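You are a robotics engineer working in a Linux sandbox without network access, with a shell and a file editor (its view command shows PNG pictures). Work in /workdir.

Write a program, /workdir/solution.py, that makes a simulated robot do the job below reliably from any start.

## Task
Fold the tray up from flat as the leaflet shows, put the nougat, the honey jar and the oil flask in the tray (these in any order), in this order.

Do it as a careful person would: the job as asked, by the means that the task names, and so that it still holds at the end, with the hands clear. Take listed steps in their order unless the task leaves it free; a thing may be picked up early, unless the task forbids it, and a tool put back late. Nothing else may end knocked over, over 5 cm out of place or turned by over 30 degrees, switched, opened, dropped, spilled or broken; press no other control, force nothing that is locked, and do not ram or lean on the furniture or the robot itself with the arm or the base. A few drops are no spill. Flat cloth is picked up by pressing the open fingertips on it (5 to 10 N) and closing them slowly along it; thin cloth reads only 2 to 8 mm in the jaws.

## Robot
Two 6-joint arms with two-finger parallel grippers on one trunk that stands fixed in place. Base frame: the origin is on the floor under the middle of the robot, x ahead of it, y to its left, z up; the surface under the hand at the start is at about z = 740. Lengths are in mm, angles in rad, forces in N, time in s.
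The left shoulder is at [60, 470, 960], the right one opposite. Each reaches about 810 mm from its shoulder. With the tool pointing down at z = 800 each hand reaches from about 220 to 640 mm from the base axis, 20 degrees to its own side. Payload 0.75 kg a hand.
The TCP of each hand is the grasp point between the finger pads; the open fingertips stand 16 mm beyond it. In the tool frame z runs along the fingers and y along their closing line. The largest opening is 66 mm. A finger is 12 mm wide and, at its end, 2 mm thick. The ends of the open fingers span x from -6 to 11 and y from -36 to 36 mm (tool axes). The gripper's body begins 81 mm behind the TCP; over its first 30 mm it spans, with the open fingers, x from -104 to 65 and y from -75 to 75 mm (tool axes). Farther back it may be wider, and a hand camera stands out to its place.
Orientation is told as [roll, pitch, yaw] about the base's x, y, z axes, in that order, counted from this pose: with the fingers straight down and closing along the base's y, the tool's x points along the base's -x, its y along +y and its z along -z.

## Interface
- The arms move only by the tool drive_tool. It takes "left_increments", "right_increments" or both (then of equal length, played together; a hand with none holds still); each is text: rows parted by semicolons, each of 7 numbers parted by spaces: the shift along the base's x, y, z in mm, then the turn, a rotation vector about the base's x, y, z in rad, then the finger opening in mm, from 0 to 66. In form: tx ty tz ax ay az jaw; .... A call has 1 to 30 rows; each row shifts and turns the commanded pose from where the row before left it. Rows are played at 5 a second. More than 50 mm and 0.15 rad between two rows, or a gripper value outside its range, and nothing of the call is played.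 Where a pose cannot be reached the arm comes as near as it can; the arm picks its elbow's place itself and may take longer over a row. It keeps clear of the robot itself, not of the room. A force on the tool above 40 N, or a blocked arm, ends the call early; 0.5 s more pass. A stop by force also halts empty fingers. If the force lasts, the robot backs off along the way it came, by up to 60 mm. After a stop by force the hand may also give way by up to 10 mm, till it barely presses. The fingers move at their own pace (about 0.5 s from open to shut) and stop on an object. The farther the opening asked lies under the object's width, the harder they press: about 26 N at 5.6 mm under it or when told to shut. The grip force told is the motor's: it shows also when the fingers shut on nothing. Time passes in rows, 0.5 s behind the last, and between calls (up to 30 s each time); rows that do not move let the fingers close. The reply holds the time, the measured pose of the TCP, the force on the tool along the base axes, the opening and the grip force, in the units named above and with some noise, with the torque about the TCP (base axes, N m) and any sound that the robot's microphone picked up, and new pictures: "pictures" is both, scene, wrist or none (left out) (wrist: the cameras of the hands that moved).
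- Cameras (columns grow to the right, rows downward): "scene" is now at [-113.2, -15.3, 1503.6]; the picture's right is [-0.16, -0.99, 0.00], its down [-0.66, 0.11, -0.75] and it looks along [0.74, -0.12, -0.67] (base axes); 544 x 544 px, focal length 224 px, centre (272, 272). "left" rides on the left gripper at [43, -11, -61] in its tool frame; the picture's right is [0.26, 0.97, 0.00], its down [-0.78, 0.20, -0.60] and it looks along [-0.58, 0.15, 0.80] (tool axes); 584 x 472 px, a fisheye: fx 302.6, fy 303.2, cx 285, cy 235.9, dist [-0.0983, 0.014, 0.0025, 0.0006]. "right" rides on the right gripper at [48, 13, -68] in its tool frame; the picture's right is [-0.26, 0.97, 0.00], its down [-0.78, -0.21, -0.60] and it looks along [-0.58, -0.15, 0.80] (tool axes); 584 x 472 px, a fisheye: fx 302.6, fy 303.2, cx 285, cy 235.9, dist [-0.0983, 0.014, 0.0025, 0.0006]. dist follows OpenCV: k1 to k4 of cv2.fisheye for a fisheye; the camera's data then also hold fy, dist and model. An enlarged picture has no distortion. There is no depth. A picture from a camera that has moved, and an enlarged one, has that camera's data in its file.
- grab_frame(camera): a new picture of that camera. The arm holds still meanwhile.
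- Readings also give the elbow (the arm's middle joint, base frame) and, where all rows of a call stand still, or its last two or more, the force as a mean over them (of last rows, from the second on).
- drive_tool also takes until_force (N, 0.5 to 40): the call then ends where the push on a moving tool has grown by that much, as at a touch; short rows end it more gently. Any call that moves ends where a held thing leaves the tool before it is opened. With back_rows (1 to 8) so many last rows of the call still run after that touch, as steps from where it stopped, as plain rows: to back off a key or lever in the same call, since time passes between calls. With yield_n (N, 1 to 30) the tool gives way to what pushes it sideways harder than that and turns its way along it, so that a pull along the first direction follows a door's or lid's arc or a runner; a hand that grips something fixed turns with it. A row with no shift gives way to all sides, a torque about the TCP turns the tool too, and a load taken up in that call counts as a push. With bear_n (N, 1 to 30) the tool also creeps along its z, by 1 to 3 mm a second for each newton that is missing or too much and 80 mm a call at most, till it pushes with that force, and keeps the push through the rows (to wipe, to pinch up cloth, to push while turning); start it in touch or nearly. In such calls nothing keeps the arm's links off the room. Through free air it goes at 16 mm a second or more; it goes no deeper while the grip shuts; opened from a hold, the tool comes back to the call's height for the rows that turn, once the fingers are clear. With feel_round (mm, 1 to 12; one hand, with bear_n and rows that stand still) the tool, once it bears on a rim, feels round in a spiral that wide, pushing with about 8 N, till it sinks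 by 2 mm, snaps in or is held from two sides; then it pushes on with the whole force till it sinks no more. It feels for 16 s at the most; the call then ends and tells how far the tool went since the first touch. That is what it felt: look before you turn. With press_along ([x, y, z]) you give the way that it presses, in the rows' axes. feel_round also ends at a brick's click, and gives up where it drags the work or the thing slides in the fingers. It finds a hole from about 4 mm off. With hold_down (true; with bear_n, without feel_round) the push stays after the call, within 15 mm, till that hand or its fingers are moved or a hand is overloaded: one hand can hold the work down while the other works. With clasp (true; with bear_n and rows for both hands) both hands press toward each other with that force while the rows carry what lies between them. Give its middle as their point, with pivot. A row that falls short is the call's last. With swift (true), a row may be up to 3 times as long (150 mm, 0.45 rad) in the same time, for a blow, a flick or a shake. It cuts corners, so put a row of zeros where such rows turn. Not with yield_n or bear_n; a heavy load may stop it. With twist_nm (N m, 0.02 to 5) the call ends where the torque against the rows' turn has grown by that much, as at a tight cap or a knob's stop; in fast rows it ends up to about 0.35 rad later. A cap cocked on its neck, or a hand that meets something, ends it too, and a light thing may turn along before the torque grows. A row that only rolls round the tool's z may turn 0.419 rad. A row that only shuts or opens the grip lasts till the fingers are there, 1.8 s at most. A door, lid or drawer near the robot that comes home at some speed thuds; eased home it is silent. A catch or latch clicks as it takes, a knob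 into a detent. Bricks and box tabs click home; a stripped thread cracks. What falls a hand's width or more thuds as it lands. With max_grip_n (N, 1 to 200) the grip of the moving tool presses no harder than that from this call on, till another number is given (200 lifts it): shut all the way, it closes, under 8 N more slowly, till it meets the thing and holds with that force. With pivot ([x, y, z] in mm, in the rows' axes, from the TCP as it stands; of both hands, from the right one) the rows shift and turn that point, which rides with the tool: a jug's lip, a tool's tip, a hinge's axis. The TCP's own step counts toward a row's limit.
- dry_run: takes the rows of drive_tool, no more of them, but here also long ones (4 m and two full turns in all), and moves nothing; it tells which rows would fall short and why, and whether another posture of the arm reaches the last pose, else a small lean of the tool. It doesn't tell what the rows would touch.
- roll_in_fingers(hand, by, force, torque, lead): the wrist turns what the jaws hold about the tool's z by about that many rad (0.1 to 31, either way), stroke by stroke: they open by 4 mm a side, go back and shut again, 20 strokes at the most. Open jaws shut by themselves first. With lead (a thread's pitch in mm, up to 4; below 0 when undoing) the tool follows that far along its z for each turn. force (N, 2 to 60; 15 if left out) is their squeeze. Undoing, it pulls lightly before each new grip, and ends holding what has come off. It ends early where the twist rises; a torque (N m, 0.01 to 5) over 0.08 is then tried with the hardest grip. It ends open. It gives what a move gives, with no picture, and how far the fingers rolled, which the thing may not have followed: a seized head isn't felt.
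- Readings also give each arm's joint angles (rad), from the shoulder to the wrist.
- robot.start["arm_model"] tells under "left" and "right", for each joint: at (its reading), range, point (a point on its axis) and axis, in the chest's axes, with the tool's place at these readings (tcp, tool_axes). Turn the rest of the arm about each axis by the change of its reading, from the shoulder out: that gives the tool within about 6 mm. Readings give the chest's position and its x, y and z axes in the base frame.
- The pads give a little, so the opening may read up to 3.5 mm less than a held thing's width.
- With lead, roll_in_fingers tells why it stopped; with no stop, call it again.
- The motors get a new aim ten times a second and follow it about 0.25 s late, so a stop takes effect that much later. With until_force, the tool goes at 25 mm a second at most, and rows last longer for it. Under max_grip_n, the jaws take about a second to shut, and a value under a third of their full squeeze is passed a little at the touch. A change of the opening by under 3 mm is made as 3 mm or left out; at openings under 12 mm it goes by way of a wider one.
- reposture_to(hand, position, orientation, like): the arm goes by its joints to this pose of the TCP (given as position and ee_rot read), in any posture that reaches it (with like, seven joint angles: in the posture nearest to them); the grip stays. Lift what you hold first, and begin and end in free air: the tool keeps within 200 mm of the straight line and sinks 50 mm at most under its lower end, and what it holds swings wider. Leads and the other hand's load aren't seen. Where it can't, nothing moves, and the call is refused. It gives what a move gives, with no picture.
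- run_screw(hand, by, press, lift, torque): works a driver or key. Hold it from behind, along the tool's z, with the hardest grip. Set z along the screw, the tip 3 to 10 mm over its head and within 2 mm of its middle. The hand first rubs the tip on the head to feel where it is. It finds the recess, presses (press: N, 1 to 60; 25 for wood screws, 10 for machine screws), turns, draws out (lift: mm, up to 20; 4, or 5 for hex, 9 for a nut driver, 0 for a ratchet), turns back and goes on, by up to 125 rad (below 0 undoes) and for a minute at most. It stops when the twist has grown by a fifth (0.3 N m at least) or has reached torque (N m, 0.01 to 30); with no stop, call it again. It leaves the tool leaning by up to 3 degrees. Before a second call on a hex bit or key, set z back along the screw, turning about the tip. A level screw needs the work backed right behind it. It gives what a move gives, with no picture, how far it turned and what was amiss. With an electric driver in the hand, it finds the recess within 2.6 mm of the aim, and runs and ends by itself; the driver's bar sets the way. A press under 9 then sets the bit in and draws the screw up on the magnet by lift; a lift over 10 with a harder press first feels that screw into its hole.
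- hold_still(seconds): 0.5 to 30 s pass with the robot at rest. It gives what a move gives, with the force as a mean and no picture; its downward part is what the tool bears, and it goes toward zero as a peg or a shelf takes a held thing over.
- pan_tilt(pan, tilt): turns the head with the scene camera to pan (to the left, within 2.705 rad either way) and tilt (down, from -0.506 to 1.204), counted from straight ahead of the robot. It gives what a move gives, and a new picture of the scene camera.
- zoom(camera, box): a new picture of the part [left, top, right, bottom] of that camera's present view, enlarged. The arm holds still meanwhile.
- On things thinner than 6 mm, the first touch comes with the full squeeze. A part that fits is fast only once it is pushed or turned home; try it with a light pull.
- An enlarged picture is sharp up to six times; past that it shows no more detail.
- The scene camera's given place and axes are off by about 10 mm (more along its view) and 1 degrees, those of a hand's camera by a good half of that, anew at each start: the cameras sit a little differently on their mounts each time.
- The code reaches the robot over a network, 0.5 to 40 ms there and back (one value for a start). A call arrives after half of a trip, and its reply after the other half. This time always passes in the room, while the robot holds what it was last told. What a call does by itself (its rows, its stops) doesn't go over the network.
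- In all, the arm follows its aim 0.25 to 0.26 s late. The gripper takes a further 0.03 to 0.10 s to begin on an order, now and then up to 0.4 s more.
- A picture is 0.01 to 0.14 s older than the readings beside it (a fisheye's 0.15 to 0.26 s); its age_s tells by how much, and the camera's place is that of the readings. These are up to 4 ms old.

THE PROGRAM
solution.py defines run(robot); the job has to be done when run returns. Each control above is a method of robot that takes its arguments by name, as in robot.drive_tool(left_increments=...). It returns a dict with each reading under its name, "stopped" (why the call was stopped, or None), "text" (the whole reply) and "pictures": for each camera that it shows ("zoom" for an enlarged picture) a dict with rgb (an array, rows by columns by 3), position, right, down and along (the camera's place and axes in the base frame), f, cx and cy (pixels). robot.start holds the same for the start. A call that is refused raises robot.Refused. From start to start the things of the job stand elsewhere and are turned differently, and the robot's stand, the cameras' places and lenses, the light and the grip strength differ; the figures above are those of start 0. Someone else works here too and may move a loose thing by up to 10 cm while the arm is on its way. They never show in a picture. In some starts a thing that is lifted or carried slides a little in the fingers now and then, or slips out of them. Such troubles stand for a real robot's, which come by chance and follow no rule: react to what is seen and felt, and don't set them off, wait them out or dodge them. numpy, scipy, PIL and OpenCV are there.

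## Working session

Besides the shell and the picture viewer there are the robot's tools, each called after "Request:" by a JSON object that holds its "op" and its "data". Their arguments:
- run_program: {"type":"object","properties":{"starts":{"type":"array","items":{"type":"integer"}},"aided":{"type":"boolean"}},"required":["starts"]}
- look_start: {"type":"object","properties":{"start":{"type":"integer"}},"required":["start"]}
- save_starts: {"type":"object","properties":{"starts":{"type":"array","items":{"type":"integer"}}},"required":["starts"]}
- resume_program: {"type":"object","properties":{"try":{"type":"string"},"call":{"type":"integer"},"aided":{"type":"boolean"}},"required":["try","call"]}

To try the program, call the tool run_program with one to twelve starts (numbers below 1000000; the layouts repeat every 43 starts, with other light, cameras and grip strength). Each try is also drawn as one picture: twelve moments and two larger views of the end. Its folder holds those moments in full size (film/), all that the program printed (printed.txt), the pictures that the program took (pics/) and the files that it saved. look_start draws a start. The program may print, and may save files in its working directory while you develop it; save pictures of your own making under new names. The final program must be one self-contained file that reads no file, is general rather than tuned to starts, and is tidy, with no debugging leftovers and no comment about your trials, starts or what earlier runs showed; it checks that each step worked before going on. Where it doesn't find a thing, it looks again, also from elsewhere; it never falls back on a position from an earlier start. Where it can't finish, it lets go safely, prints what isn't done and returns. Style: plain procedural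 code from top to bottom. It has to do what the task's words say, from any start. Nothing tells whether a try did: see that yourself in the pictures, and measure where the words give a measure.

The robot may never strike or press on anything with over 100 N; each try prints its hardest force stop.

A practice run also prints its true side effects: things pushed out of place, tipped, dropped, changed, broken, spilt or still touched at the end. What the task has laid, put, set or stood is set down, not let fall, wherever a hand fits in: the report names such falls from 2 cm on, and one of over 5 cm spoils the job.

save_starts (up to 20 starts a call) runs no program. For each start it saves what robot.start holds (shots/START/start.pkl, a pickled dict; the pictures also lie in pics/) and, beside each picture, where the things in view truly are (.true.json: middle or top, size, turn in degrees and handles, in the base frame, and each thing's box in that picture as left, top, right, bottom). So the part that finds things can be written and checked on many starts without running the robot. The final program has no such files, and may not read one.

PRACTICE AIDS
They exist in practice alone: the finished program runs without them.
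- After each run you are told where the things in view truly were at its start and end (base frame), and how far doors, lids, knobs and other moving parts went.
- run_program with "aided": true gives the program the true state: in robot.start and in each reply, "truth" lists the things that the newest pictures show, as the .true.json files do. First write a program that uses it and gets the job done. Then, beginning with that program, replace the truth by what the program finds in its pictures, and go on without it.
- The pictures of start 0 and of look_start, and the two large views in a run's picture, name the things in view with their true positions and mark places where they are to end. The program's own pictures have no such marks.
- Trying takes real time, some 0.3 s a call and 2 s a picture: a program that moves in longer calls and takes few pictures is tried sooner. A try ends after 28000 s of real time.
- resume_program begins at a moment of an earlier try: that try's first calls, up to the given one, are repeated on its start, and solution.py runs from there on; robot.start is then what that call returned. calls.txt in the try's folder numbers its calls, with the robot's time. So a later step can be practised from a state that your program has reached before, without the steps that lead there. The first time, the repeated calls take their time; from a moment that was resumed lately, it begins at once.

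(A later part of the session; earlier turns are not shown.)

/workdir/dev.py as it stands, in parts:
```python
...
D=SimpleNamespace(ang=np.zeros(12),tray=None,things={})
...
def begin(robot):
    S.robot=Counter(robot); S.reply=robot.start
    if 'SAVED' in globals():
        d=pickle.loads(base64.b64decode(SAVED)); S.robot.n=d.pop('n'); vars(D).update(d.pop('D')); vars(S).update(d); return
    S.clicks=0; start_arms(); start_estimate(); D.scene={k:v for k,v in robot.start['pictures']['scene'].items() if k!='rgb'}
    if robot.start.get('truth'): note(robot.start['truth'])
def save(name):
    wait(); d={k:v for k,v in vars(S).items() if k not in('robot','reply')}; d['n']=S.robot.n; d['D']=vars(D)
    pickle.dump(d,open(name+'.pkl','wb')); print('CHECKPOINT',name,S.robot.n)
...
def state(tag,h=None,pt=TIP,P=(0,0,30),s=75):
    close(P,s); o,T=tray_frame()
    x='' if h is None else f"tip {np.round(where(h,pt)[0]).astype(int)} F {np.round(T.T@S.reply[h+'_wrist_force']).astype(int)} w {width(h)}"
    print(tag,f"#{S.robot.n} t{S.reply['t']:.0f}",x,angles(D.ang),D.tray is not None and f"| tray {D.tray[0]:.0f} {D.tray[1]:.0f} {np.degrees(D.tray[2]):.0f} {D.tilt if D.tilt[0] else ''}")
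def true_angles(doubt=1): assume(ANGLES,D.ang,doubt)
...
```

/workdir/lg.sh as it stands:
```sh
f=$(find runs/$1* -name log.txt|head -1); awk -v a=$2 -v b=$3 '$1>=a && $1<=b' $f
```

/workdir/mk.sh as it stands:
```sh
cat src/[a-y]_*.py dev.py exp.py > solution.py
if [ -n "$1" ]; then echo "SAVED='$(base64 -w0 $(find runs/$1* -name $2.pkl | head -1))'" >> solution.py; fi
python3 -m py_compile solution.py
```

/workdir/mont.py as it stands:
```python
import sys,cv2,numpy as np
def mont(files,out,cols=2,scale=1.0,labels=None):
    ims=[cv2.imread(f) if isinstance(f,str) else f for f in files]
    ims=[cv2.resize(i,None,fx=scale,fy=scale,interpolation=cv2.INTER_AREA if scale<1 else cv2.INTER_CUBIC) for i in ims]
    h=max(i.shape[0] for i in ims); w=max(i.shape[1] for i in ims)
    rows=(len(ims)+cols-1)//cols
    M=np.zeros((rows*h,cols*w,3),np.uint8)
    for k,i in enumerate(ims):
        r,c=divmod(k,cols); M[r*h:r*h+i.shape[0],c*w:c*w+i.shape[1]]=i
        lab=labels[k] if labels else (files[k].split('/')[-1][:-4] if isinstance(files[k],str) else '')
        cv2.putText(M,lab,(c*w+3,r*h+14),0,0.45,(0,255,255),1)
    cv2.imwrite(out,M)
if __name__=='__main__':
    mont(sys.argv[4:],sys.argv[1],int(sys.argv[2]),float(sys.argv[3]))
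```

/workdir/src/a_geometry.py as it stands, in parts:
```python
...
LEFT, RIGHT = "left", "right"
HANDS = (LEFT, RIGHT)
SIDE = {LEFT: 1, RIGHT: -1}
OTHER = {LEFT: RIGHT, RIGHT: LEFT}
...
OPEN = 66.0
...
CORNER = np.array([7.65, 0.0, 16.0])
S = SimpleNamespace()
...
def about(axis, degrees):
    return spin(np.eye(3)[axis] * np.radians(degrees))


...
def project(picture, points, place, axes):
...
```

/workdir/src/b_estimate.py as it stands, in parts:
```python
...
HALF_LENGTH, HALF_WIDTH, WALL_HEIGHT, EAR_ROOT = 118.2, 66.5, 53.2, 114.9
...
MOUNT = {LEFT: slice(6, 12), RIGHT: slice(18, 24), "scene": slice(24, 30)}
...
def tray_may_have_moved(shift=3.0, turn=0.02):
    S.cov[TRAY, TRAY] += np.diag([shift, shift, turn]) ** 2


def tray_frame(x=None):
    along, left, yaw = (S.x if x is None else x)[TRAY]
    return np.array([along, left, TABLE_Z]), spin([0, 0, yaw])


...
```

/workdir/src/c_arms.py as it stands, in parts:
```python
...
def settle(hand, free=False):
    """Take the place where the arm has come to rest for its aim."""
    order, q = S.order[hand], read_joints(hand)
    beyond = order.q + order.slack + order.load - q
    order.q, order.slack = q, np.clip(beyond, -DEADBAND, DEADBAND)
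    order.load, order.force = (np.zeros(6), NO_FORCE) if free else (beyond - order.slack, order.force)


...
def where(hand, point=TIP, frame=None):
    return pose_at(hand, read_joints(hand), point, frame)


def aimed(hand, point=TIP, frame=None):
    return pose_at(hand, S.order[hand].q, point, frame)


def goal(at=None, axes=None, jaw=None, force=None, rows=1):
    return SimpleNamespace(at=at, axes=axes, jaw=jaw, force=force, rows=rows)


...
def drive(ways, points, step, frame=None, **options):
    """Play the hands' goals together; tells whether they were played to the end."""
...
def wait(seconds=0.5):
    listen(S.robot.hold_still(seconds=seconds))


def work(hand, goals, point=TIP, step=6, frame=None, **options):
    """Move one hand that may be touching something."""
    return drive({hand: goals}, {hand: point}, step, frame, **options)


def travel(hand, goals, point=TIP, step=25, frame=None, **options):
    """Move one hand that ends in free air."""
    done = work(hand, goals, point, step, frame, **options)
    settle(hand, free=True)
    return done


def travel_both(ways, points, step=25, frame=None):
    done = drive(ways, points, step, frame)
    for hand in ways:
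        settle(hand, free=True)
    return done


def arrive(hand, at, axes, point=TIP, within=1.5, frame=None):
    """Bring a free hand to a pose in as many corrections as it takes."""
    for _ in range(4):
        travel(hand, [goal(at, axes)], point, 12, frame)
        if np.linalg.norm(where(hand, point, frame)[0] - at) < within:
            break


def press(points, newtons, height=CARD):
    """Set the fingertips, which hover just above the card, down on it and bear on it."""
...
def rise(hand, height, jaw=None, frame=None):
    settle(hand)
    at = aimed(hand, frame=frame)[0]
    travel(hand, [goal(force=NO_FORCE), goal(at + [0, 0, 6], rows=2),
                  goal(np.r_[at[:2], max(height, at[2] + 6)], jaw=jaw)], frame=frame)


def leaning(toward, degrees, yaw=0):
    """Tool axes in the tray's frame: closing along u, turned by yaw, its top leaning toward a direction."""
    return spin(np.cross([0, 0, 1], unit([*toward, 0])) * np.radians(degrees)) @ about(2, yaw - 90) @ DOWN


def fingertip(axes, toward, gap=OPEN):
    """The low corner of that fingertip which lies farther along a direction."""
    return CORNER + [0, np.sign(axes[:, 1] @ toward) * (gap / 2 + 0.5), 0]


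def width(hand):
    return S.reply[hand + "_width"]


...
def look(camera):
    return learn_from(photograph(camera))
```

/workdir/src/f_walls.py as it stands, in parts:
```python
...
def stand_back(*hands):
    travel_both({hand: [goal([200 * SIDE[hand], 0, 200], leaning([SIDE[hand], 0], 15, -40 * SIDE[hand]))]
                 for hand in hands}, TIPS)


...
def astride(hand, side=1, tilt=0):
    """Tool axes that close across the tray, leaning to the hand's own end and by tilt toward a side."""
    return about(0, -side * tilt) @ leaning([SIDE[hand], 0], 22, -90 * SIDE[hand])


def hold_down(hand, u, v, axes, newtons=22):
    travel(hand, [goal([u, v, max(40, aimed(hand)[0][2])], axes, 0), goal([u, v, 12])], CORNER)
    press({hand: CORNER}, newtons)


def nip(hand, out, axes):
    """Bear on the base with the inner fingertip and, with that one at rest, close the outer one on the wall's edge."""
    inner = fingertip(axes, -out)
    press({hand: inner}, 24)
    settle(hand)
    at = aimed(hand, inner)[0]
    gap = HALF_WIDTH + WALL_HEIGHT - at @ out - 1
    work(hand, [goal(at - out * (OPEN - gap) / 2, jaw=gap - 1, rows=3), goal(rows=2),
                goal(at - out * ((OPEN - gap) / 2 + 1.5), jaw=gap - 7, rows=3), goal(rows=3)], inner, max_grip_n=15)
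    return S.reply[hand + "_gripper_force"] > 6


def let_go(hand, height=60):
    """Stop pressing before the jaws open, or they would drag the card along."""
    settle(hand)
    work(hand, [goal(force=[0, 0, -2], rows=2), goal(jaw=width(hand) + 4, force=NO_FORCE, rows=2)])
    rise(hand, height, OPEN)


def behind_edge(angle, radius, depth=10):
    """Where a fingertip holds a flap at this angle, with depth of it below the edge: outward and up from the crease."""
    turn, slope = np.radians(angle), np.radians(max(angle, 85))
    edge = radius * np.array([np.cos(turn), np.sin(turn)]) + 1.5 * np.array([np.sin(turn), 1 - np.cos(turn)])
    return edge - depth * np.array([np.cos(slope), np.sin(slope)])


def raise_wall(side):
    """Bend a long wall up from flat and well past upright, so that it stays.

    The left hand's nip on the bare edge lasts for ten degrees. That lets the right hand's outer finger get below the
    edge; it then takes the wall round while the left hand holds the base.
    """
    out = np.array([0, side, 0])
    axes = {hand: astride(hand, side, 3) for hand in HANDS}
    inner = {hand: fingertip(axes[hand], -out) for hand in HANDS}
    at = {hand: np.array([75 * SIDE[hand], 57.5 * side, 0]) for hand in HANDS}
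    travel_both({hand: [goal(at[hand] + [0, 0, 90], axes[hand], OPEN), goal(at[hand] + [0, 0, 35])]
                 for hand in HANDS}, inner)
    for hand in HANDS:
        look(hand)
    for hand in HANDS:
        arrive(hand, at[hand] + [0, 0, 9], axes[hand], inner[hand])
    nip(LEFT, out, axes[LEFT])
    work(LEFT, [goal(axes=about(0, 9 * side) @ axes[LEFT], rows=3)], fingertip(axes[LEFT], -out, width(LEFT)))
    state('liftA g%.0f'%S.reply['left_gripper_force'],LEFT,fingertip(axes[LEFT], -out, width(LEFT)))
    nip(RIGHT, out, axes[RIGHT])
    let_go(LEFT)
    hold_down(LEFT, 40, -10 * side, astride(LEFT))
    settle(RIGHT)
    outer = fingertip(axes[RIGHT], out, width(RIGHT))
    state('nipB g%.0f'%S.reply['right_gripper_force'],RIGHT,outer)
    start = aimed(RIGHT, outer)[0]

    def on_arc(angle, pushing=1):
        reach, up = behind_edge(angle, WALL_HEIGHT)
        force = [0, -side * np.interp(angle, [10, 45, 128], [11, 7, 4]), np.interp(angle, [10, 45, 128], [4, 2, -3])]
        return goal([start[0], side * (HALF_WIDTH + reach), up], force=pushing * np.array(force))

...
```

```bash
cd /workdir; sh lg.sh 033_start14 63 84 | cut -c1-120; echo; sh lg.sh 033_start28 84 96| cut -c1-120; echo;  sh lg.sh 033_start6 78 80| cut -c1-120
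```

```text
65 raise_wall l n3 aim 75 58 9 err 1.4 0.9 -2.4 rot -0.0 -0.3 -0.2 F 0 0 0 | 4 2 2 jaw 66 66.0 0 
66 raise_wall l n1 aim 75 58 9 err 1.0 1.4 -2.1 rot 0.3 -0.2 0.2 F 0 0 0 | -0 -1 -3 jaw 66 66.0 0 
67 raise_wall l n1 aim 75 58 9 err 1.1 0.9 -1.9 rot 0.1 -0.3 0.1 F 0 0 0 | 1 1 -4 jaw 66 66.0 0 
68 raise_wall l n1 aim 75 58 9 err -0.3 -0.4 -0.5 rot 0.0 -0.2 -0.0 F 0 0 0 | 0 1 -4 jaw 66 66.0 0 
69 raise_wall r n3 aim -75 58 9 err -0.5 0.1 0.8 rot -0.3 -0.1 0.1 F 0 0 0 | -2 1 3 jaw 66 66.0 0 
70 nip l n3 aim 75 57 2 err 0.7 -0.1 0.9 rot 0.6 0.4 1.1 F 0 0 -10 | 0 1 13 jaw 66 66.0 0 
71 nip l n2 aim 75 57 3 err 0.5 0.2 -0.4 rot 0.4 0.2 0.4 F 0 0 -24 | -5 -5 19 jaw 66 65.7 0 
72 nip l n11 aim 76 53 2 err -0.1 2.8 0.0 rot 0.4 0.1 -0.6 F 0 0 -24 | 5 4 28 jaw 55 60.3 16 
73 raise_wall l n3 aim 76 56 2 err 0.0 2.7 0.1 rot -0.3 0.3 -0.6 F 0 0 -24 | 0 1 19 jaw 55 54.3 0 
75 nip r n3 aim -76 58 2 err -0.9 -0.0 0.7 rot 0.6 -0.2 -0.4 F 0 0 -10 | -10 5 28 jaw 66 66.0 0 
76 nip r n2 aim -76 58 3 err -0.2 0.3 -0.3 rot 0.4 -0.1 -0.4 F 0 0 -24 | -0 -2 29 jaw 66 65.9 0 
77 nip r n11 aim -77 54 2 err -0.2 2.8 0.1 rot 0.5 0.0 0.3 F 0 0 -24 | -10 7 33 jaw 54 60.8 16 
78 let_go l n4 aim 71 89 7 err 0.0 1.7 0.1 rot 0.2 0.0 0.0 F 0 0 0 | -1 -1 5 jaw 58 57.6 0 
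79 rise l n5 aim 71 91 60 err -2.3 -0.3 1.6 rot 0.2 0.3 0.4 F 0 0 0 | 0 1 -4 jaw 66 66.0 0 
80 hold_down l n7 aim 40 -10 12 err 1.4 -0.3 -1.9 rot -0.0 -0.0 -0.2 F 0 0 0 | 2 1 1 jaw 0 7.5 0 
81 hold_down l n4 aim 41 -10 2 err -1.2 -1.3 0.5 rot -0.3 0.4 0.1 F 0 0 -9 | 1 -1 11 jaw 0 0.0 1 
82 hold_down l n2 aim 40 -12 2 err 0.1 -0.0 -0.1 rot -0.0 0.1 0.0 F 0 0 -22 | -2 -3 23 jaw 0 0.0 0 
84 raise_wall r n17 aim -76 41 36 err 0.4 77.6 -34.4 rot -0.2 -0.2 0.3 F -0 -4 -3 | 3 -1 -0 jaw 54 55.0 0 STOP

84 raise_wall l n3 aim 75 -57 9 err 1.3 2.9 -4.0 rot 0.3 -0.1 -0.0 F 0 0 0 | 0 0 3 jaw 66 65.9 0 
85 raise_wall l n1 aim 75 -57 9 err 1.0 3.2 -3.9 rot 0.4 -0.1 0.1 F 0 0 0 | 3 4 0 jaw 66 65.9 0 
86 raise_wall l n1 aim 75 -57 9 err -1.6 -2.5 2.4 rot -0.1 0.3 -0.2 F 0 0 0 | 3 3 -1 jaw 66 65.9 0 
87 raise_wall l n1 aim 75 -57 9 err -0.4 -1.2 0.6 rot -0.0 0.2 -0.1 F 0 0 0 | -4 -5 -2 jaw 66 65.9 0 
88 raise_wall r n4 aim -75 -57 9 err -0.7 3.5 -4.4 rot 0.4 0.2 0.2 F 0 0 0 | -5 6 2 jaw 66 65.5 0 
89 raise_wall r n1 aim -75 -57 9 err 2.0 -0.4 1.3 rot -0.0 -0.1 0.4 F 0 0 0 | -3 4 -2 jaw 66 65.5 0 
90 raise_wall r n1 aim -75 -57 9 err 2.4 -1.1 0.7 rot -0.2 -0.3 0.2 F 0 0 0 | 5 -6 -1 jaw 66 65.5 0 
91 raise_wall r n1 aim -75 -57 9 err 0.3 -2.0 0.2 rot -0.1 -0.2 -0.0 F 0 0 0 | 5 -6 -3 jaw 66 65.5 0 
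92 nip l n3 aim 75 -59 2 err 0.2 -1.6 1.0 rot -0.6 -0.0 -0.0 F 0 0 -10 | 1 1 16 jaw 66 65.1 0 
93 nip l n2 aim 75 -60 3 err 0.4 0.1 -0.2 rot -0.2 -0.3 -0.1 F 0 0 -24 | -3 -6 26 jaw 66 65.1 0 
94 nip l n11 aim 75 -55 3 err 0.1 -1.7 0.1 rot -0.5 -0.1 0.6 F 0 0 -24 | -7 -8 17 jaw 52 57.7 15 
95 raise_wall l n3 aim 75 -59 3 err 2.8 1.3 0.0 rot 0.5 -0.6 0.6 F 0 0 -24 | -5 -6 16 jaw 52 52.2 0 

78 nip r n3 aim -76 57 2 err -1.9 1.3 1.8 rot 0.4 0.0 0.2 F 0 0 -10 | -11 2 25 jaw 66 66.0 0 
79 nip r n2 aim -78 59 4 err -1.0 0.1 -0.6 rot 0.5 -0.3 -0.8 F 0 0 -24 | -0 -3 37 jaw 66 65.6 0 
80 nip r n11 aim -79 54 3 err -0.4 3.0 -0.1 rot -0.1 -0.1 -0.0 F 0 0 -24 | 1 -1 0 jaw 53 61.2 1 STOP
```

```bash
cd /workdir; cat > exp.py <<'EOF'
def trial(hand,side,lean,N,G,bias,tilt,under=7,top=14):
    out=np.array([0,side,0]); A=about(0,-side*tilt)@leaning([SIDE[hand],0],lean,-90*SIDE[hand])
    pin=fingertip(A,-out); at=np.array([75*SIDE[hand],57.5*side,0.])
    travel(hand,[goal(at+[0,0,35],A,66)],pin); look(hand); arrive(hand,at+[0,0,9],A,pin,2)
    press({hand:pin},N); settle(hand); p=aimed(hand,pin)[0]
    gap=119.7-abs(p[1])-1
    ok=work(hand,[goal(p-out*(66-gap)/2,jaw=gap-1,rows=3),goal(rows=2),goal(p-out*((66-gap)/2+bias),jaw=gap-under,rows=3),goal(rows=3)],pin,max_grip_n=G)
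    pin=fingertip(A,-out,width(hand)); po=fingertip(A,out,width(hand)); g=S.reply[hand+'_gripper_force']
    txt=f"{hand[0]} s{side} lean{lean} N{N} G{G} b{bias} t{tilt} u{under}: in {where(hand,pin)[0][1:]} out {where(hand,po)[0][1:]} gap-w {gap-width(hand):.1f} g {g:.0f} |"
    for a in np.arange(2,top+1,2):
        work(hand,[goal(axes=about(0,a*side)@A)],pin); g=S.reply[hand+'_gripper_force']; txt+=f' {g:.0f}'
        if g<2: break
    print(txt,'ALL' if g>=2 else f'slip {a}')
    if g>=2: work(hand,[goal(axes=about(0,3*side)@A,rows=2)],pin)
    let_go(hand,35); tray_may_have_moved()
def run(robot):
    begin(robot)
    for h in(L,R):
      stand_back(OTHER[h])
      for side in (1,-1):
        for lean,N,G,b,t,u in((22,18,15,1.5,3,7),(12,18,15,1.5,3,7),(22,18,15,1.5,4,7),(22,18,15,0,3,4),(22,18,15,0,3.7,7)):
            trial(h,side,lean,N,G,b,t,u)
        rise(h,60)
    state('end')
EOF
sh mk.sh 033_start14 cal
```

```text
(no output)
```

Request:
{"op": "resume_program", "data": {"try": "033_start14", "call": 59, "aided": true}}

```text
start 14: the program ran to its end; ended at 394 s after 295 calls; force stops 0; side effects: none; picture: runs/034_start14/film.png
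truly, at the start (base frame, mm): tray middle [375.0, 17.0, 741.0], turned -72.0 degrees; nougat middle [591.0, 193.0, 756.0], turned -134.0 degrees; tray inside top [379.0, 18.0, 743.0], turned -72.0 degrees; honey jar middle [378.0, 412.0, 772.0], turned -175.0 degrees; oil flask middle [362.0, -396.0, 803.0], turned -42.0 degrees; tray front wall middle [287.0, -12.0, 741.0], turned to 0.0 degrees (shut 90.0, open 0.0); tray right front ear middle [333.0, -149.0, 741.0], turned to 0.0 degrees (shut 90.0, open 0.0); tray left wall top middle [321.0, 183.0, 741.0], turned to 0.0 degrees (shut 90.0, open 0.0); tray left inner wall middle [312.0, 211.0, 741.0], turned to 0.0 degrees (shut 90.0, open 0.0); tray left outer wall middle [330.0, 155.0, 741.0], turned to 0.0 degrees (shut 90.0, open 0.0); tray left front ear middle [243.0, 126.0, 741.0], turned to 0.0 degrees (shut 90.0, open 0.0); tray right outer wall middle [421.0, -121.0, 741.0], turned to 0.0 degrees (shut 90.0, open 0.0); tray right wall top middle [430.0, -149.0, 741.0], turned to 0.0 degrees (shut 90.0, open 0.0); tray left back ear middle [418.0, 183.0, 741.0], turned to 0.0 degrees (shut 90.0, open 0.0); tray right inner wall middle [439.0, -177.0, 741.0], turned to 0.0 degrees (shut 90.0, open 0.0); tray right back ear middle [508.0, -92.0, 741.0], turned to 0.0 degrees (shut 90.0, open 0.0)
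truly, at the end (base frame, mm): tray middle [354.0, 0.0, 741.0], turned -86.0 degrees; nougat middle [591.0, 193.0, 756.0], turned -134.0 degrees; tray inside top [358.0, 0.0, 743.0], turned -86.0 degrees; honey jar middle [378.0, 412.0, 772.0], turned -175.0 degrees; oil flask middle [362.0, -396.0, 803.0], turned -42.0 degrees; tray right back ear middle [456.0, -138.0, 742.0], turned to 0.1 degrees (shut 90.0, open 0.0); tray back wall middle [447.0, 7.0, 742.0], turned to 1.2 degrees (shut 90.0, open 0.0); tray right outer wall middle [365.0, -145.0, 742.0], turned to 0.0 degrees (shut 90.0, open 0.0); tray right wall top middle [367.0, -174.0, 742.0], turned to 0.1 degrees (shut 90.0, open 0.0); tray right inner wall middle [369.0, -204.0, 742.0], turned to -0.0 degrees (shut 90.0, open 0.0); tray right front ear middle [273.0, -151.0, 743.0], turned to 0.0 degrees (shut 90.0, open 0.0); tray front wall middle [261.0, -7.0, 743.0], turned to 2.4 degrees (shut 90.0, open 0.0); tray left inner wall middle [340.0, 204.0, 742.0], turned to -0.0 degrees (shut 90.0, open 0.0); tray left back ear middle [436.0, 151.0, 742.0], turned to 0.0 degrees (shut 90.0, open 0.0); tray left wall top middle [342.0, 174.0, 742.0], turned to 0.2 degrees (shut 90.0, open 0.0); tray left outer wall middle [344.0, 145.0, 742.0], turned to 0.1 degrees (shut 90.0, open 0.0)
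truly, parts that move: tray front wall turns from 90 (shut) to 0 (open) degrees: 0 at the start, 0 to 15.4 on the way, 2.4 at the end; tray right front ear turns from 90 (shut) to 0 (open) degrees: 0 at the start, 0 to 0 on the way, 0 at the end; tray left wall top turns from 90 (shut) to 0 (open) degrees: 0 at the start, 0 to 0.2 on the way, 0.2 at the end; tray left inner wall turns from 90 (shut) to 0 (open) degrees: 0 at the start, 0 to 0 on the way, -0 at the end; tray left outer wall turns from 90 (shut) to 0 (open) degrees: 0 at the start, 0 to 0.1 on the way, 0.1 at the end; tray left front ear turns from 90 (shut) to 0 (open) degrees: 0 at the start, 0 to 0 on the way, 0 at the end; tray right outer wall turns from 90 (shut) to 0 (open) degrees: 0 at the start, 0 to 0.1 on the way, 0 at the end; tray right wall top turns from 90 (shut) to 0 (open) degrees: 0 at the start, 0 to 0.1 on the way, 0.1 at the end
l s1 lean22 N18 G15 b1.5 t3 u7: in [61.7  2.6] out [121.8   0.3] gap-w 2.3 g 13 | 14 12 13 12 12 0 slip 12
l s1 lean12 N18 G15 b1.5 t3 u7: in [62.7  2.4] out [119.9  -0.1] gap-w 5.2 g 4 | 4 4 4 4 0 slip 10
l s1 lean22 N18 G15 b1.5 t4 u7: in [63.1  2.6] out [121.1   0.1] gap-w 5.5 g 3 | 3 2 slip 4
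l s1 lean22 N18 G15 b0 t3 u4: in [63.3  2.3] out [123.5   0.1] gap-w 1.5 g 6 | 6 6 5 5 0 slip 10
l s1 lean22 N18 G15 b0 t3.7 u7: in [66.4  2.5] out [123.5   0.1] gap-w 5.4 g 4 | 2 2 slip 4
l s-1 lean22 N18 G15 b1.5 t3 u7: in [-59.4   2.5] out [-119.    -0.2] gap-w 4.4 g 7 | 7 5 4 0 slip 8
l s-1 lean12 N18 G15 b1.5 t3 u7: in [-62.7   2.2] out [-119.9   -0.2] gap-w 4.1 g 8 | 8 5 5 3 0 slip 10
l s-1 lean22 N18 G15 b1.5 t4 u7: in [-61.1   2.9] out [-118.2   -0.1] gap-w 6.6 g 1 | 0 slip 2
l s-1 lean22 N18 G15 b0 t3 u4: in [-60.4   2.6] out [-120.1   -0.1] gap-w 2.0 g 6 | 4 4 3 0 slip 8
l s-1 lean22 N18 G15 b0 t3.7 u7: in [-63.    2.2] out [-119.1   -0.3] gap-w 5.2 g 6 | 6 5 5 5 0 slip 10
r s1 lean22 N18 G15 b1.5 t3 u7: in [59.2  2.5] out [122.    0.2] gap-w 0.3 g 16 | 10 10 11 9 10 0 slip 12
r s1 lean12 N18 G15 b1.5 t3 u7: in [60.9  2.4] out [121.8   0.1] gap-w 0.7 g 16 | 15 15 15 15 14 14 14 ALL
r s1 lean22 N18 G15 b1.5 t4 u7: in [59.5  2.5] out [119.8   0. ] gap-w 3.4 g 11 | 11 10 10 9 9 9 9 ALL
r s1 lean22 N18 G15 b0 t3 u4: in [58.2  2.5] out [121.3   0.1] gap-w 0.6 g 8 | 8 8 7 7 7 6 0 slip 14
r s1 lean22 N18 G15 b0 t3.7 u7: in [65.4  2.7] out [121.2   0.2] gap-w 5.9 g 3 | 4 3 3 4 0 slip 10
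r s-1 lean22 N18 G15 b1.5 t3 u7: in [-63.4   2.8] out [-119.     1.8] gap-w 4.2 g 8 | 6 5 6 0 slip 8
r s-1 lean12 N18 G15 b1.5 t3 u7: in [-61.1   2.3] out [-118.9   -0.3] gap-w 5.2 g 5 | 4 4 3 3 0 slip 10
r s-1 lean22 N18 G15 b1.5 t4 u7: in [-62.9   2.6] out [-119.8   -0.1] gap-w 5.9 g 4 | 2 slip 2
r s-1 lean22 N18 G15 b0 t3 u4: in [-61.2   2.3] out [-120.9   -0. ] gap-w 1.5 g 7 | 5 4 4 4 0 slip 10
r s-1 lean22 N18 G15 b0 t3.7 u7: in [-62.4   2.5] out [-119.5   -0.2] gap-w 5.3 g 4 | 2 2 slip 4
end #354 t394  N=2 | tray 354 0 94
```

```bash
cd /workdir; python3 - <<'EOF'
s=open('src/f_walls.py').read()
i=s.index('def nip('); j=s.index('def let_go(')
s=s[:i]+'''def grip_force(hand):
    return S.reply[hand + "_gripper_force"]


def nip(hand, out, axes, rock):
    """Bear on the base with the inner fingertip, close the outer one on the wall's edge and rock it up."""
    inner = fingertip(axes, -out)
    press({hand: inner}, 18)
    settle(hand)
    at = aimed(hand, inner)[0]
    gap = HALF_WIDTH + WALL_HEIGHT - at @ out - 1
    work(hand, [goal(at - out * (OPEN - gap + 2) / 2, jaw=gap - 3.5, rows=3), goal(rows=3)], inner, max_grip_n=14)
    inner = fingertip(axes, -out, width(hand))
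    work(hand, [goal(axes=about(0, min(rock, 2) * out[1]) @ axes, rows=2), goal(jaw=gap - 8, rows=4),
                goal(axes=about(0, rock * out[1]) @ axes, rows=3)], inner)
    state(f'nip {hand} g{grip_force(hand):.0f} gap{gap:.1f}',hand,inner)
    return grip_force(hand) > 3


'''+s[j:]
s=s.replace("axes = {hand: astride(hand, side, 3) for hand in HANDS}","axes = {LEFT: astride(LEFT, side, 3), RIGHT: astride(RIGHT, side, 2)}")
i=s.index('    nip(LEFT, out'); j=s.index('    let_go(LEFT)')
s=s[:i]+'''    nip(LEFT, out, axes[LEFT], 7.5)
    nip(RIGHT, out, axes[RIGHT], 1.5)
'''+s[j:]
s=s.replace("def hold_down(hand, u, v, axes, newtons=22)","def hold_down(hand, u, v, axes, newtons=18)").replace("hold_down(LEFT, 40, -10 * side, astride(LEFT))","hold_down(LEFT, 15, 0, astride(LEFT))")
s=s.replace("np.array([75 * SIDE[hand], 57.5 * side, 0])","np.array([75 * SIDE[hand], 56.5 * side, 0])")
s=s.replace("arrive(hand, at[hand] + [0, 0, 9], axes[hand], inner[hand])","arrive(hand, at[hand] + [0, 0, 9], axes[hand], inner[hand], 2)")
open('src/f_walls.py','w').write(s)
EOF
cat > exp.py <<'EOF'
def run(robot):
    begin(robot)
    for side in(1,-1):
        raise_wall(side); rise(L,90); true_angles(); tray_may_have_moved()
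    save('walls')
EOF
sh mk.sh 033_start14 cal
```

```text
(no output)
```

Request:
{"op": "resume_program", "data": {"try": "033_start14", "call": 59, "aided": true}}

```text
start 14: the program ran to its end; ended at 164 s after 66 calls; force stops 0; side effects: none; picture: runs/035_start14/film.png
truly, at the start (base frame, mm): tray middle [375.0, 17.0, 741.0], turned -72.0 degrees; nougat middle [591.0, 193.0, 756.0], turned -134.0 degrees; tray inside top [379.0, 18.0, 743.0], turned -72.0 degrees; honey jar middle [378.0, 412.0, 772.0], turned -175.0 degrees; oil flask middle [362.0, -396.0, 803.0], turned -42.0 degrees; tray front wall middle [287.0, -12.0, 741.0], turned to 0.0 degrees (shut 90.0, open 0.0); tray right front ear middle [333.0, -149.0, 741.0], turned to 0.0 degrees (shut 90.0, open 0.0); tray left wall top middle [321.0, 183.0, 741.0], turned to 0.0 degrees (shut 90.0, open 0.0); tray left inner wall middle [312.0, 211.0, 741.0], turned to 0.0 degrees (shut 90.0, open 0.0); tray left outer wall middle [330.0, 155.0, 741.0], turned to 0.0 degrees (shut 90.0, open 0.0); tray left front ear middle [243.0, 126.0, 741.0], turned to 0.0 degrees (shut 90.0, open 0.0); tray right outer wall middle [421.0, -121.0, 741.0], turned to 0.0 degrees (shut 90.0, open 0.0); tray right wall top middle [430.0, -149.0, 741.0], turned to 0.0 degrees (shut 90.0, open 0.0); tray left back ear middle [418.0, 183.0, 741.0], turned to 0.0 degrees (shut 90.0, open 0.0); tray right inner wall middle [439.0, -177.0, 741.0], turned to 0.0 degrees (shut 90.0, open 0.0); tray right back ear middle [508.0, -92.0, 741.0], turned to 0.0 degrees (shut 90.0, open 0.0)
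truly, at the end (base frame, mm): tray middle [380.0, 4.0, 741.0], turned -88.0 degrees; nougat middle [591.0, 193.0, 756.0], turned -134.0 degrees; tray inside top [384.0, 4.0, 743.0], turned -88.0 degrees; honey jar middle [378.0, 412.0, 772.0], turned -175.0 degrees; oil flask middle [362.0, -396.0, 803.0], turned -42.0 degrees; tray right back ear middle [478.0, -137.0, 742.0], turned to 0.0 degrees (shut 90.0, open 0.0); tray back wall middle [474.0, 8.0, 742.0], turned to 0.7 degrees (shut 90.0, open 0.0); tray front wall middle [287.0, 0.0, 742.0], turned to 1.2 degrees (shut 90.0, open 0.0); tray right outer wall middle [386.0, -141.0, 742.0], turned to 0.1 degrees (shut 90.0, open 0.0); tray right wall top middle [387.0, -171.0, 742.0], turned to 0.1 degrees (shut 90.0, open 0.0); tray left outer wall middle [375.0, 149.0, 742.0], turned to 0.2 degrees (shut 90.0, open 0.0); tray right inner wall middle [388.0, -200.0, 742.0], turned to -0.0 degrees (shut 90.0, open 0.0); tray left back ear middle [466.0, 152.0, 742.0], turned to 0.0 degrees (shut 90.0, open 0.0); tray left wall top middle [374.0, 179.0, 742.0], turned to 0.2 degrees (shut 90.0, open 0.0); tray left front ear middle [283.0, 145.0, 742.0], turned to 0.0 degrees (shut 90.0, open 0.0); tray right front ear middle [294.0, -144.0, 742.0], turned to 0.0 degrees (shut 90.0, open 0.0)
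truly, parts that move: tray front wall turns from 90 (shut) to 0 (open) degrees: 0 at the start, 0 to 8.5 on the way, 1.2 at the end; tray right front ear turns from 90 (shut) to 0 (open) degrees: 0 at the start, 0 to 0 on the way, 0 at the end; tray left wall top turns from 90 (shut) to 0 (open) degrees: 0 at the start, 0 to 0.2 on the way, 0.2 at the end; tray left inner wall turns from 90 (shut) to 0 (open) degrees: 0 at the start, 0 to 0 on the way, -0 at the end; tray left outer wall turns from 90 (shut) to 0 (open) degrees: 0 at the start, 0 to 0.2 on the way, 0.2 at the end; tray left front ear turns from 90 (shut) to 0 (open) degrees: 0 at the start, 0 to 0 on the way, 0 at the end; tray right outer wall turns from 90 (shut) to 0 (open) degrees: 0 at the start, 0 to 0.1 on the way, 0.1 at the end; tray right wall top turns from 90 (shut) to 0 (open) degrees: 0 at the start, 0 to 0.1 on the way, 0.1 at the end
nip left g12 gap60.9 #73 t77 tip [74 61  3] F [ 4  4 19] w 59.1 N=8 | tray 385 1 93 
nip right g12 gap62.6 #78 t88 tip [-74  57   2] F [-8  6 26] w 62.1 N=8 | tray 386 1 93 
nipB g13 #84 t96 tip [-75 120   2] F [-4  3 23] w 62.0 N=8 | tray 386 1 93 
top #87 t106 tip [-81  34  32] F [-2  4  1] w 54.1  | tray 392 4 96 
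back #90 t110 tip [-75  95  87] F [ 0  1 -3] w 54.1  | tray 392 4 96 
nip left g7 gap63.8 #106 t127 tip [ 78 -57   3] F [-7 -7 12] w 59.0 F=8 | tray 391 5 97 
nip right g13 gap59.6 #111 t139 tip [-76 -58   3] F [  7 -10  15] w 58.9 F=9 | tray 390 5 97 
nipB g12 #117 t147 tip [ -79 -117    2] F [ 4 -4 15] w 57.1 F=8 | tray 389 4 96 
top #120 t157 tip [-80 -32  30] F [ 3 -5  1] w 52.8  | tray 381 4 92 
back #123 t161 tip [-83 -89  80] F [ 1  0 -4] w 52.8  | tray 381 4 92 
CHECKPOINT walls 125
```

```bash
cd /workdir; python3 - <<'EOF'
s=open('src/f_walls.py').read()
s=s.replace("def behind_edge(angle, radius, depth=10):","def behind_edge(angle, radius, depth=10, tilt=0):").replace("np.radians(max(angle, 85))","np.radians(max(angle, 85 + tilt))")
i=s.index('    settle(RIGHT)\n    outer'); j=s.index('    wait(6)')
s=s[:i]+'''    for tilt in (12, 24):
        settle(RIGHT)
        work(RIGHT, [goal(axes=about(0, tilt * side) @ axes[RIGHT], force=[0, 0, -18], rows=3)],
             fingertip(axes[RIGHT], -out, width(RIGHT)))
        state('rockB g%.0f'%S.reply['right_gripper_force'],RIGHT,fingertip(axes[RIGHT], out, width(RIGHT)))
    settle(RIGHT)
    outer = fingertip(axes[RIGHT], out, S.order[RIGHT].jaw + 2)
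    start = aimed(RIGHT, outer)[0]

    def on_arc(angle, pushing=1):
        tilt = np.interp(angle, [35, 60], [22, 0]) * pushing
        reach, up = behind_edge(angle, WALL_HEIGHT, 10, tilt)
        force = [0, -side * np.interp(angle, [35, 60, 128], [7, 6, 4]), np.interp(angle, [35, 60, 128], [3, 2, -3])]
        return goal([start[0], side * (HALF_WIDTH + reach), up], about(0, tilt * side) @ astride(RIGHT),
                    force=pushing * np.array(force))

    drive({RIGHT: [goal(force=on_arc(35).force, rows=2)] + [on_arc(angle) for angle in np.linspace(40, 128, 14)],
           LEFT: [goal(force=[0, 3 * side, -18], rows=2)]}, {RIGHT: outer, LEFT: CORNER}, 12)
'''+s[j:]
open('src/f_walls.py','w').write(s)
EOF
sh mk.sh 033_start14 cal
```

```text
(no output)
```

Request:
{"op": "resume_program", "data": {"try": "033_start14", "call": 59, "aided": true}}

```text
start 14: the program ran to its end; ended at 171 s after 73 calls; force stops 0; side effects: none; picture: runs/036_start14/film.png
truly, at the start (base frame, mm): tray middle [375.0, 17.0, 741.0], turned -72.0 degrees; nougat middle [591.0, 193.0, 756.0], turned -134.0 degrees; tray inside top [379.0, 18.0, 743.0], turned -72.0 degrees; honey jar middle [378.0, 412.0, 772.0], turned -175.0 degrees; oil flask middle [362.0, -396.0, 803.0], turned -42.0 degrees; tray front wall middle [287.0, -12.0, 741.0], turned to 0.0 degrees (shut 90.0, open 0.0); tray right front ear middle [333.0, -149.0, 741.0], turned to 0.0 degrees (shut 90.0, open 0.0); tray left wall top middle [321.0, 183.0, 741.0], turned to 0.0 degrees (shut 90.0, open 0.0); tray left inner wall middle [312.0, 211.0, 741.0], turned to 0.0 degrees (shut 90.0, open 0.0); tray left outer wall middle [330.0, 155.0, 741.0], turned to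 0.0 degrees (shut 90.0, open 0.0); tray left front ear middle [243.0, 126.0, 741.0], turned to 0.0 degrees (shut 90.0, open 0.0); tray right outer wall middle [421.0, -121.0, 741.0], turned to 0.0 degrees (shut 90.0, open 0.0); tray right wall top middle [430.0, -149.0, 741.0], turned to 0.0 degrees (shut 90.0, open 0.0); tray left back ear middle [418.0, 183.0, 741.0], turned to 0.0 degrees (shut 90.0, open 0.0); tray right inner wall middle [439.0, -177.0, 741.0], turned to 0.0 degrees (shut 90.0, open 0.0); tray right back ear middle [508.0, -92.0, 741.0], turned to 0.0 degrees (shut 90.0, open 0.0)
truly, at the end (base frame, mm): tray middle [381.0, 4.0, 741.0], turned -87.0 degrees; nougat middle [591.0, 193.0, 756.0], turned -134.0 degrees; tray inside top [385.0, 4.0, 743.0], turned -87.0 degrees; honey jar middle [378.0, 412.0, 772.0], turned -175.0 degrees; oil flask middle [362.0, -396.0, 803.0], turned -42.0 degrees; tray right back ear middle [480.0, -136.0, 742.0], turned to 0.0 degrees (shut 90.0, open 0.0); tray back wall middle [474.0, 8.0, 741.0], turned to 0.0 degrees (shut 90.0, open 0.0); tray front wall middle [289.0, -1.0, 745.0], turned to 8.2 degrees (shut 90.0, open 0.0); tray right outer wall middle [388.0, -141.0, 742.0], turned to 0.3 degrees (shut 90.0, open 0.0); tray right wall top middle [390.0, -171.0, 742.0], turned to 0.1 degrees (shut 90.0, open 0.0); tray left outer wall middle [375.0, 149.0, 742.0], turned to 0.0 degrees (shut 90.0, open 0.0); tray right inner wall middle [391.0, -200.0, 742.0], turned to -0.0 degrees (shut 90.0, open 0.0); tray left back ear middle [466.0, 153.0, 742.0], turned to 0.0 degrees (shut 90.0, open 0.0); tray left front ear middle [283.0, 144.0, 745.0], turned to 0.0 degrees (shut 90.0, open 0.0); tray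 left wall top middle [373.0, 179.0, 742.0], turned to 0.2 degrees (shut 90.0, open 0.0); tray right front ear middle [297.0, -145.0, 745.0], turned to 0.0 degrees (shut 90.0, open 0.0)
truly, parts that move: tray front wall turns from 90 (shut) to 0 (open) degrees: 0 at the start, 0 to 21 on the way, 8.2 at the end; tray right front ear turns from 90 (shut) to 0 (open) degrees: 0 at the start, 0 to 0 on the way, 0 at the end; tray left wall top turns from 90 (shut) to 0 (open) degrees: 0 at the start, 0 to 0.2 on the way, 0.2 at the end; tray left inner wall turns from 90 (shut) to 0 (open) degrees: 0 at the start, 0 to 0 on the way, -0 at the end; tray left outer wall turns from 90 (shut) to 0 (open) degrees: 0 at the start, 0 to 0 on the way, 0 at the end; tray left front ear turns from 90 (shut) to 0 (open) degrees: 0 at the start, 0 to 0 on the way, 0 at the end; tray right outer wall turns from 90 (shut) to 0 (open) degrees: 0 at the start, 0 to 0.3 on the way, 0.3 at the end; tray right wall top turns from 90 (shut) to 0 (open) degrees: 0 at the start, 0 to 0.1 on the way, 0.1 at the end
nip left g12 gap61.0 #73 t77 tip [76 61  3] F [ 6  5 22] w 59.1 N=8 | tray 385 1 93 
nip right g13 gap63.3 #78 t88 tip [-72  56   3] F [-5  5 23] w 63.6 N=9 | tray 385 1 93 
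rockB g12 #85 t98 tip [-72 119  13] F [-3  3 19] w 61.4 N=21 | tray 385 1 93 
rockB g0 #87 t99 tip [-74 116  23] F [-7  7 18] w 55.6 N=8 | tray 385 1 93 
top #90 t110 tip [-78  32  33] F [-3  4  2] w 55.5 N=8 | tray 385 1 93 
back #93 t114 tip [-72  94  89] F [ 0  0 -5] w 55.5 N=8 | tray 385 1 93 
nip left g0 gap60.4 #110 t133 tip [ 77 -60   2] F [-3 -5 16] w 52.1 N=8 | tray 384 3 93 
nip right g9 gap60.0 #115 t144 tip [-76 -59   3] F [ 6 -9 11] w 56.9 N=8 F=3 | tray 384 3 93 
rockB g0 #122 t152 tip [ -78 -113   12] F [ 8 -9 11] w 52.3 N=8 | tray 382 2 93 
rockB g0 #124 t153 tip [ -85 -111   21] F [  7 -10  11] w 53.0 N=8 | tray 382 2 93 
top #127 t165 tip [-83 -29  31] F [ 3 -3 -3] w 53.4 N=8 | tray 382 2 93 
back #130 t168 tip [-87 -93  83] F [ 0 -1 -4] w 53.4 N=8 | tray 382 2 93 
CHECKPOINT walls 132
```

```bash
cd /workdir; cat >> dev.py <<'EOF'
def handzoom(h,pt,s=50):
    m=S.mount[h]; c=dict(f=302.6,fy=303.2,cx=285,cy=235.9,model='fisheye',dist=[-0.0983,0.014,0.0025,0.0006])
    u,v=project(c,pt,m[0]+S.x[MOUNT[h]][:3],m[1]); S.robot.zoom(camera=h,box=[int(u-s),int(v-s),int(u+s),int(v+s)])
EOF
cat > exp.py <<'EOF'
def run(robot):
    begin(robot); side=1
    out = np.array([0, side, 0])
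    axes = {LEFT: astride(LEFT, side, 3), RIGHT: astride(RIGHT, side, 2)}
    inner = {hand: fingertip(axes[hand], -out) for hand in HANDS}
    at = {hand: np.array([75 * SIDE[hand], 56.5 * side, 0]) for hand in HANDS}
    travel_both({hand: [goal(at[hand] + [0, 0, 90], axes[hand], OPEN), goal(at[hand] + [0, 0, 35])] for hand in HANDS}, inner)
    for hand in HANDS: look(hand)
    for hand in HANDS: arrive(hand, at[hand] + [0, 0, 9], axes[hand], inner[hand], 2)
    nip(LEFT, out, axes[LEFT], 7.5)
    nip(RIGHT, out, axes[RIGHT], 1.5)
    let_go(LEFT)
    hold_down(LEFT, 15, 0, astride(LEFT)); save('nipB')
    for tilt in range(3,31,3):
        work(RIGHT, [goal(axes=about(0, tilt * side) @ axes[RIGHT], force=[0, 0, -18], rows=1)], fingertip(axes[RIGHT], -out, width(RIGHT)))
        handzoom(R,fingertip(axes[RIGHT], out, width(RIGHT))-[5,0,5],45)
        print(tilt,D.ang[0],width(R),grip_force(R),where(R,fingertip(axes[RIGHT], -out, width(RIGHT)))[0],tray_frame()[1].T@S.reply['right_wrist_force'],D.tilt)
EOF
sh mk.sh 033_start14 cal
```

```text
(no output)
```

Request:
{"op": "resume_program", "data": {"try": "033_start14", "call": 59, "aided": true}}

```text
start 14: the program ran to its end; ended at 104 s after 44 calls; force stops 0; side effects: wg tray is still touched; picture: runs/037_start14/film.png
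truly, at the start (base frame, mm): tray middle [375.0, 17.0, 741.0], turned -72.0 degrees; nougat middle [591.0, 193.0, 756.0], turned -134.0 degrees; tray inside top [379.0, 18.0, 743.0], turned -72.0 degrees; honey jar middle [378.0, 412.0, 772.0], turned -175.0 degrees; oil flask middle [362.0, -396.0, 803.0], turned -42.0 degrees; tray front wall middle [287.0, -12.0, 741.0], turned to 0.0 degrees (shut 90.0, open 0.0); tray right front ear middle [333.0, -149.0, 741.0], turned to 0.0 degrees (shut 90.0, open 0.0); tray left wall top middle [321.0, 183.0, 741.0], turned to 0.0 degrees (shut 90.0, open 0.0); tray left inner wall middle [312.0, 211.0, 741.0], turned to 0.0 degrees (shut 90.0, open 0.0); tray left outer wall middle [330.0, 155.0, 741.0], turned to 0.0 degrees (shut 90.0, open 0.0); tray left front ear middle [243.0, 126.0, 741.0], turned to 0.0 degrees (shut 90.0, open 0.0); tray right outer wall middle [421.0, -121.0, 741.0], turned to 0.0 degrees (shut 90.0, open 0.0); tray right wall top middle [430.0, -149.0, 741.0], turned to 0.0 degrees (shut 90.0, open 0.0); tray left back ear middle [418.0, 183.0, 741.0], turned to 0.0 degrees (shut 90.0, open 0.0); tray right inner wall middle [439.0, -177.0, 741.0], turned to 0.0 degrees (shut 90.0, open 0.0); tray right back ear middle [508.0, -92.0, 741.0], turned to 0.0 degrees (shut 90.0, open 0.0)
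truly, at the end (base frame, mm): tray middle [388.0, 3.0, 741.0], turned -88.0 degrees; nougat middle [591.0, 193.0, 756.0], turned -134.0 degrees; tray inside top [392.0, 3.0, 743.0], turned -88.0 degrees; honey jar middle [378.0, 412.0, 772.0], turned -175.0 degrees; oil flask middle [362.0, -396.0, 803.0], turned -42.0 degrees; tray right front ear middle [302.0, -145.0, 744.0], turned to 0.0 degrees (shut 90.0, open 0.0); tray front wall middle [295.0, -1.0, 744.0], turned to 6.3 degrees (shut 90.0, open 0.0); tray back wall middle [481.0, 6.0, 742.0], turned to 0.0 degrees (shut 90.0, open 0.0); tray right outer wall middle [394.0, -142.0, 742.0], turned to 0.1 degrees (shut 90.0, open 0.0); tray left outer wall middle [382.0, 148.0, 742.0], turned to 0.0 degrees (shut 90.0, open 0.0); tray right wall top middle [395.0, -172.0, 742.0], turned to 0.1 degrees (shut 90.0, open 0.0); tray right inner wall middle [396.0, -201.0, 742.0], turned to -0.0 degrees (shut 90.0, open 0.0); tray left back ear middle [474.0, 151.0, 742.0], turned to 0.0 degrees (shut 90.0, open 0.0); tray left front ear middle [290.0, 143.0, 744.0], turned to 0.0 degrees (shut 90.0, open 0.0); tray left wall top middle [381.0, 177.0, 742.0], turned to 0.2 degrees (shut 90.0, open 0.0); tray right back ear middle [485.0, -138.0, 742.0], turned to 0.0 degrees (shut 90.0, open 0.0)
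truly, parts that move: tray front wall turns from 90 (shut) to 0 (open) degrees: 0 at the start, 0 to 23.7 on the way, 6.3 at the end; tray right front ear turns from 90 (shut) to 0 (open) degrees: 0 at the start, 0 to 0 on the way, 0 at the end; tray left wall top turns from 90 (shut) to 0 (open) degrees: 0 at the start, 0 to 0.2 on the way, 0.2 at the end; tray left inner wall turns from 90 (shut) to 0 (open) degrees: 0 at the start, 0 to 0 on the way, -0 at the end; tray left outer wall turns from 90 (shut) to 0 (open) degrees: 0 at the start, 0 to 0 on the way, 0 at the end; tray left front ear turns from 90 (shut) to 0 (open) degrees: 0 at the start, 0 to 0 on the way, 0 at the end; tray right outer wall turns from 90 (shut) to 0 (open) degrees: 0 at the start, 0 to 0.1 on the way, 0.1 at the end; tray right wall top turns from 90 (shut) to 0 (open) degrees: 0 at the start, 0 to 0.1 on the way, 0.1 at the end
nip left g10 gap65.4 #72 t76 tip [77 57  3] F [ 1  2 18] w 61.6 N=6 | tray 387 1 93 
nip right g13 gap62.2 #77 t87 tip [-74  58   2] F [-8  5 25] w 60.5 N=7 | tray 387 1 92 
CHECKPOINT nipB 83
3 9.1 60.3 12.0 [-74.3  57.7   2.4] [-6.3  5.7 23.2] (0, 741.0)
6 12.7 60.1 13.2 [-74.1  57.5   2.5] [-5.8  4.1 20.6] (0, 741.0)
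9 16.1 59.9 12.9 [-74.2  57.8   2.6] [-5.5  4.4 19.6] (0, 741.0)
12 19.5 59.7 12.1 [-73.9  57.9   2.7] [-4.8  4.5 18.8] (0, 741.0)
15 22.2 58.5 9.1 [-73.7  59.1   2.8] [-3.9  3.9 20. ] (0, 741.0)
18 23.7 57.6 6.4 [-73.3  60.1   2.8] [-5.1  5.3 19.5] (0, 741.0)
21 6.3 55.0 0.1 [-72.9  61.4   3.1] [-6.3  5.8 20.5] (0, 741.0)
24 6.3 55.0 0.0 [-72.8  61.5   3.1] [-11.3   8.2  22.3] (0, 741.0)
27 6.3 55.2 0.3 [-72.   62.1   3.3] [-12.1  11.4  21. ] (0, 741.0)
30 6.3 54.9 0.2 [-69.9  64.    3.1] [-14.3  14.5  23.6] (0, 741.0)
```

```bash
cd /workdir; python3 mont.py tmp/m.png 5 0.42 $(ls runs/037_start14/pics/*zoom*.png | tail -10)
```

```text
(no output)
```

View /workdir/tmp/m.png

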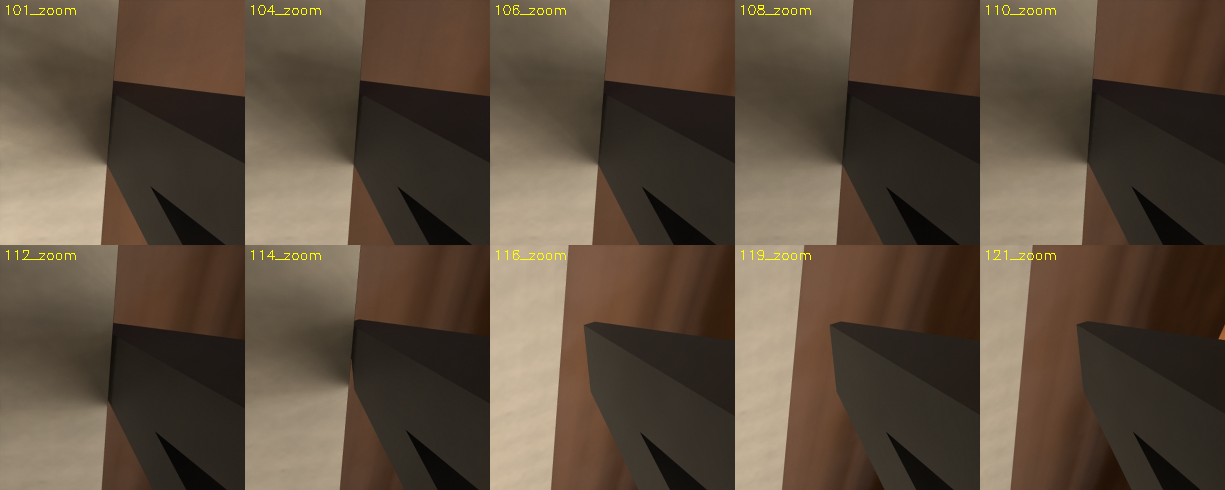

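```bash
cd /workdir; cat > exp.py <<'EOF'
def run(robot):
    begin(robot); side=1
    out = np.array([0, side, 0])
    axes = {LEFT: astride(LEFT, side, 3), RIGHT: astride(RIGHT, side, 2)}
    for tilt in range(6,28,3):
        settle(R)
        work(RIGHT, [goal(axes=about(0, tilt * side) @ axes[RIGHT], force=[0, -3*side, -18], rows=1, jaw=44)], fingertip(axes[RIGHT], -out, width(RIGHT)),max_grip_n=12 if tilt<9 else 16)
        handzoom(R,fingertip(axes[RIGHT], out, width(RIGHT))-[5,0,5],45)
        print(tilt,D.ang[0],width(R),grip_force(R),where(R,fingertip(axes[RIGHT], -out, width(RIGHT)))[0],tray_frame()[1].T@S.reply['right_wrist_force'],D.tilt,D.tray)
    settle(RIGHT)
    outer = fingertip(axes[RIGHT], out, width(R)-3)
    start = aimed(RIGHT, outer)[0]; print(start)

    def on_arc(angle, pushing=1):
        tilt = np.interp(angle, [38, 65], [25, 0]) * pushing
        reach, up = behind_edge(angle, WALL_HEIGHT, 10, tilt)
        force = [0, -side * np.interp(angle, [35, 60, 128], [8, 7, 4]), np.interp(angle, [35, 60, 128], [4, 2, -3])]
        return goal([start[0], side * (HALF_WIDTH + reach), up], about(0, tilt * side) @ astride(RIGHT), width(R)-4,
                    force=pushing * np.array(force))
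    print(on_arc(38).at)
    drive({RIGHT: [goal(force=[0,-8*side,-8], rows=2)],LEFT: [goal(force=[0, 3 * side, -18], rows=2)]}, {RIGHT: outer, LEFT: CORNER}, 12)
    outer = fingertip(axes[RIGHT], out, width(R)-3); w=width(R)-4
    for a in(42,48,55,65,80,100,115,128):
        g=on_arc(a); g.jaw=w
        work(R,[g],outer,12); state(str(a),R,outer)
EOF
sh mk.sh 037_start14 nipB
```

```text
(no output)
```

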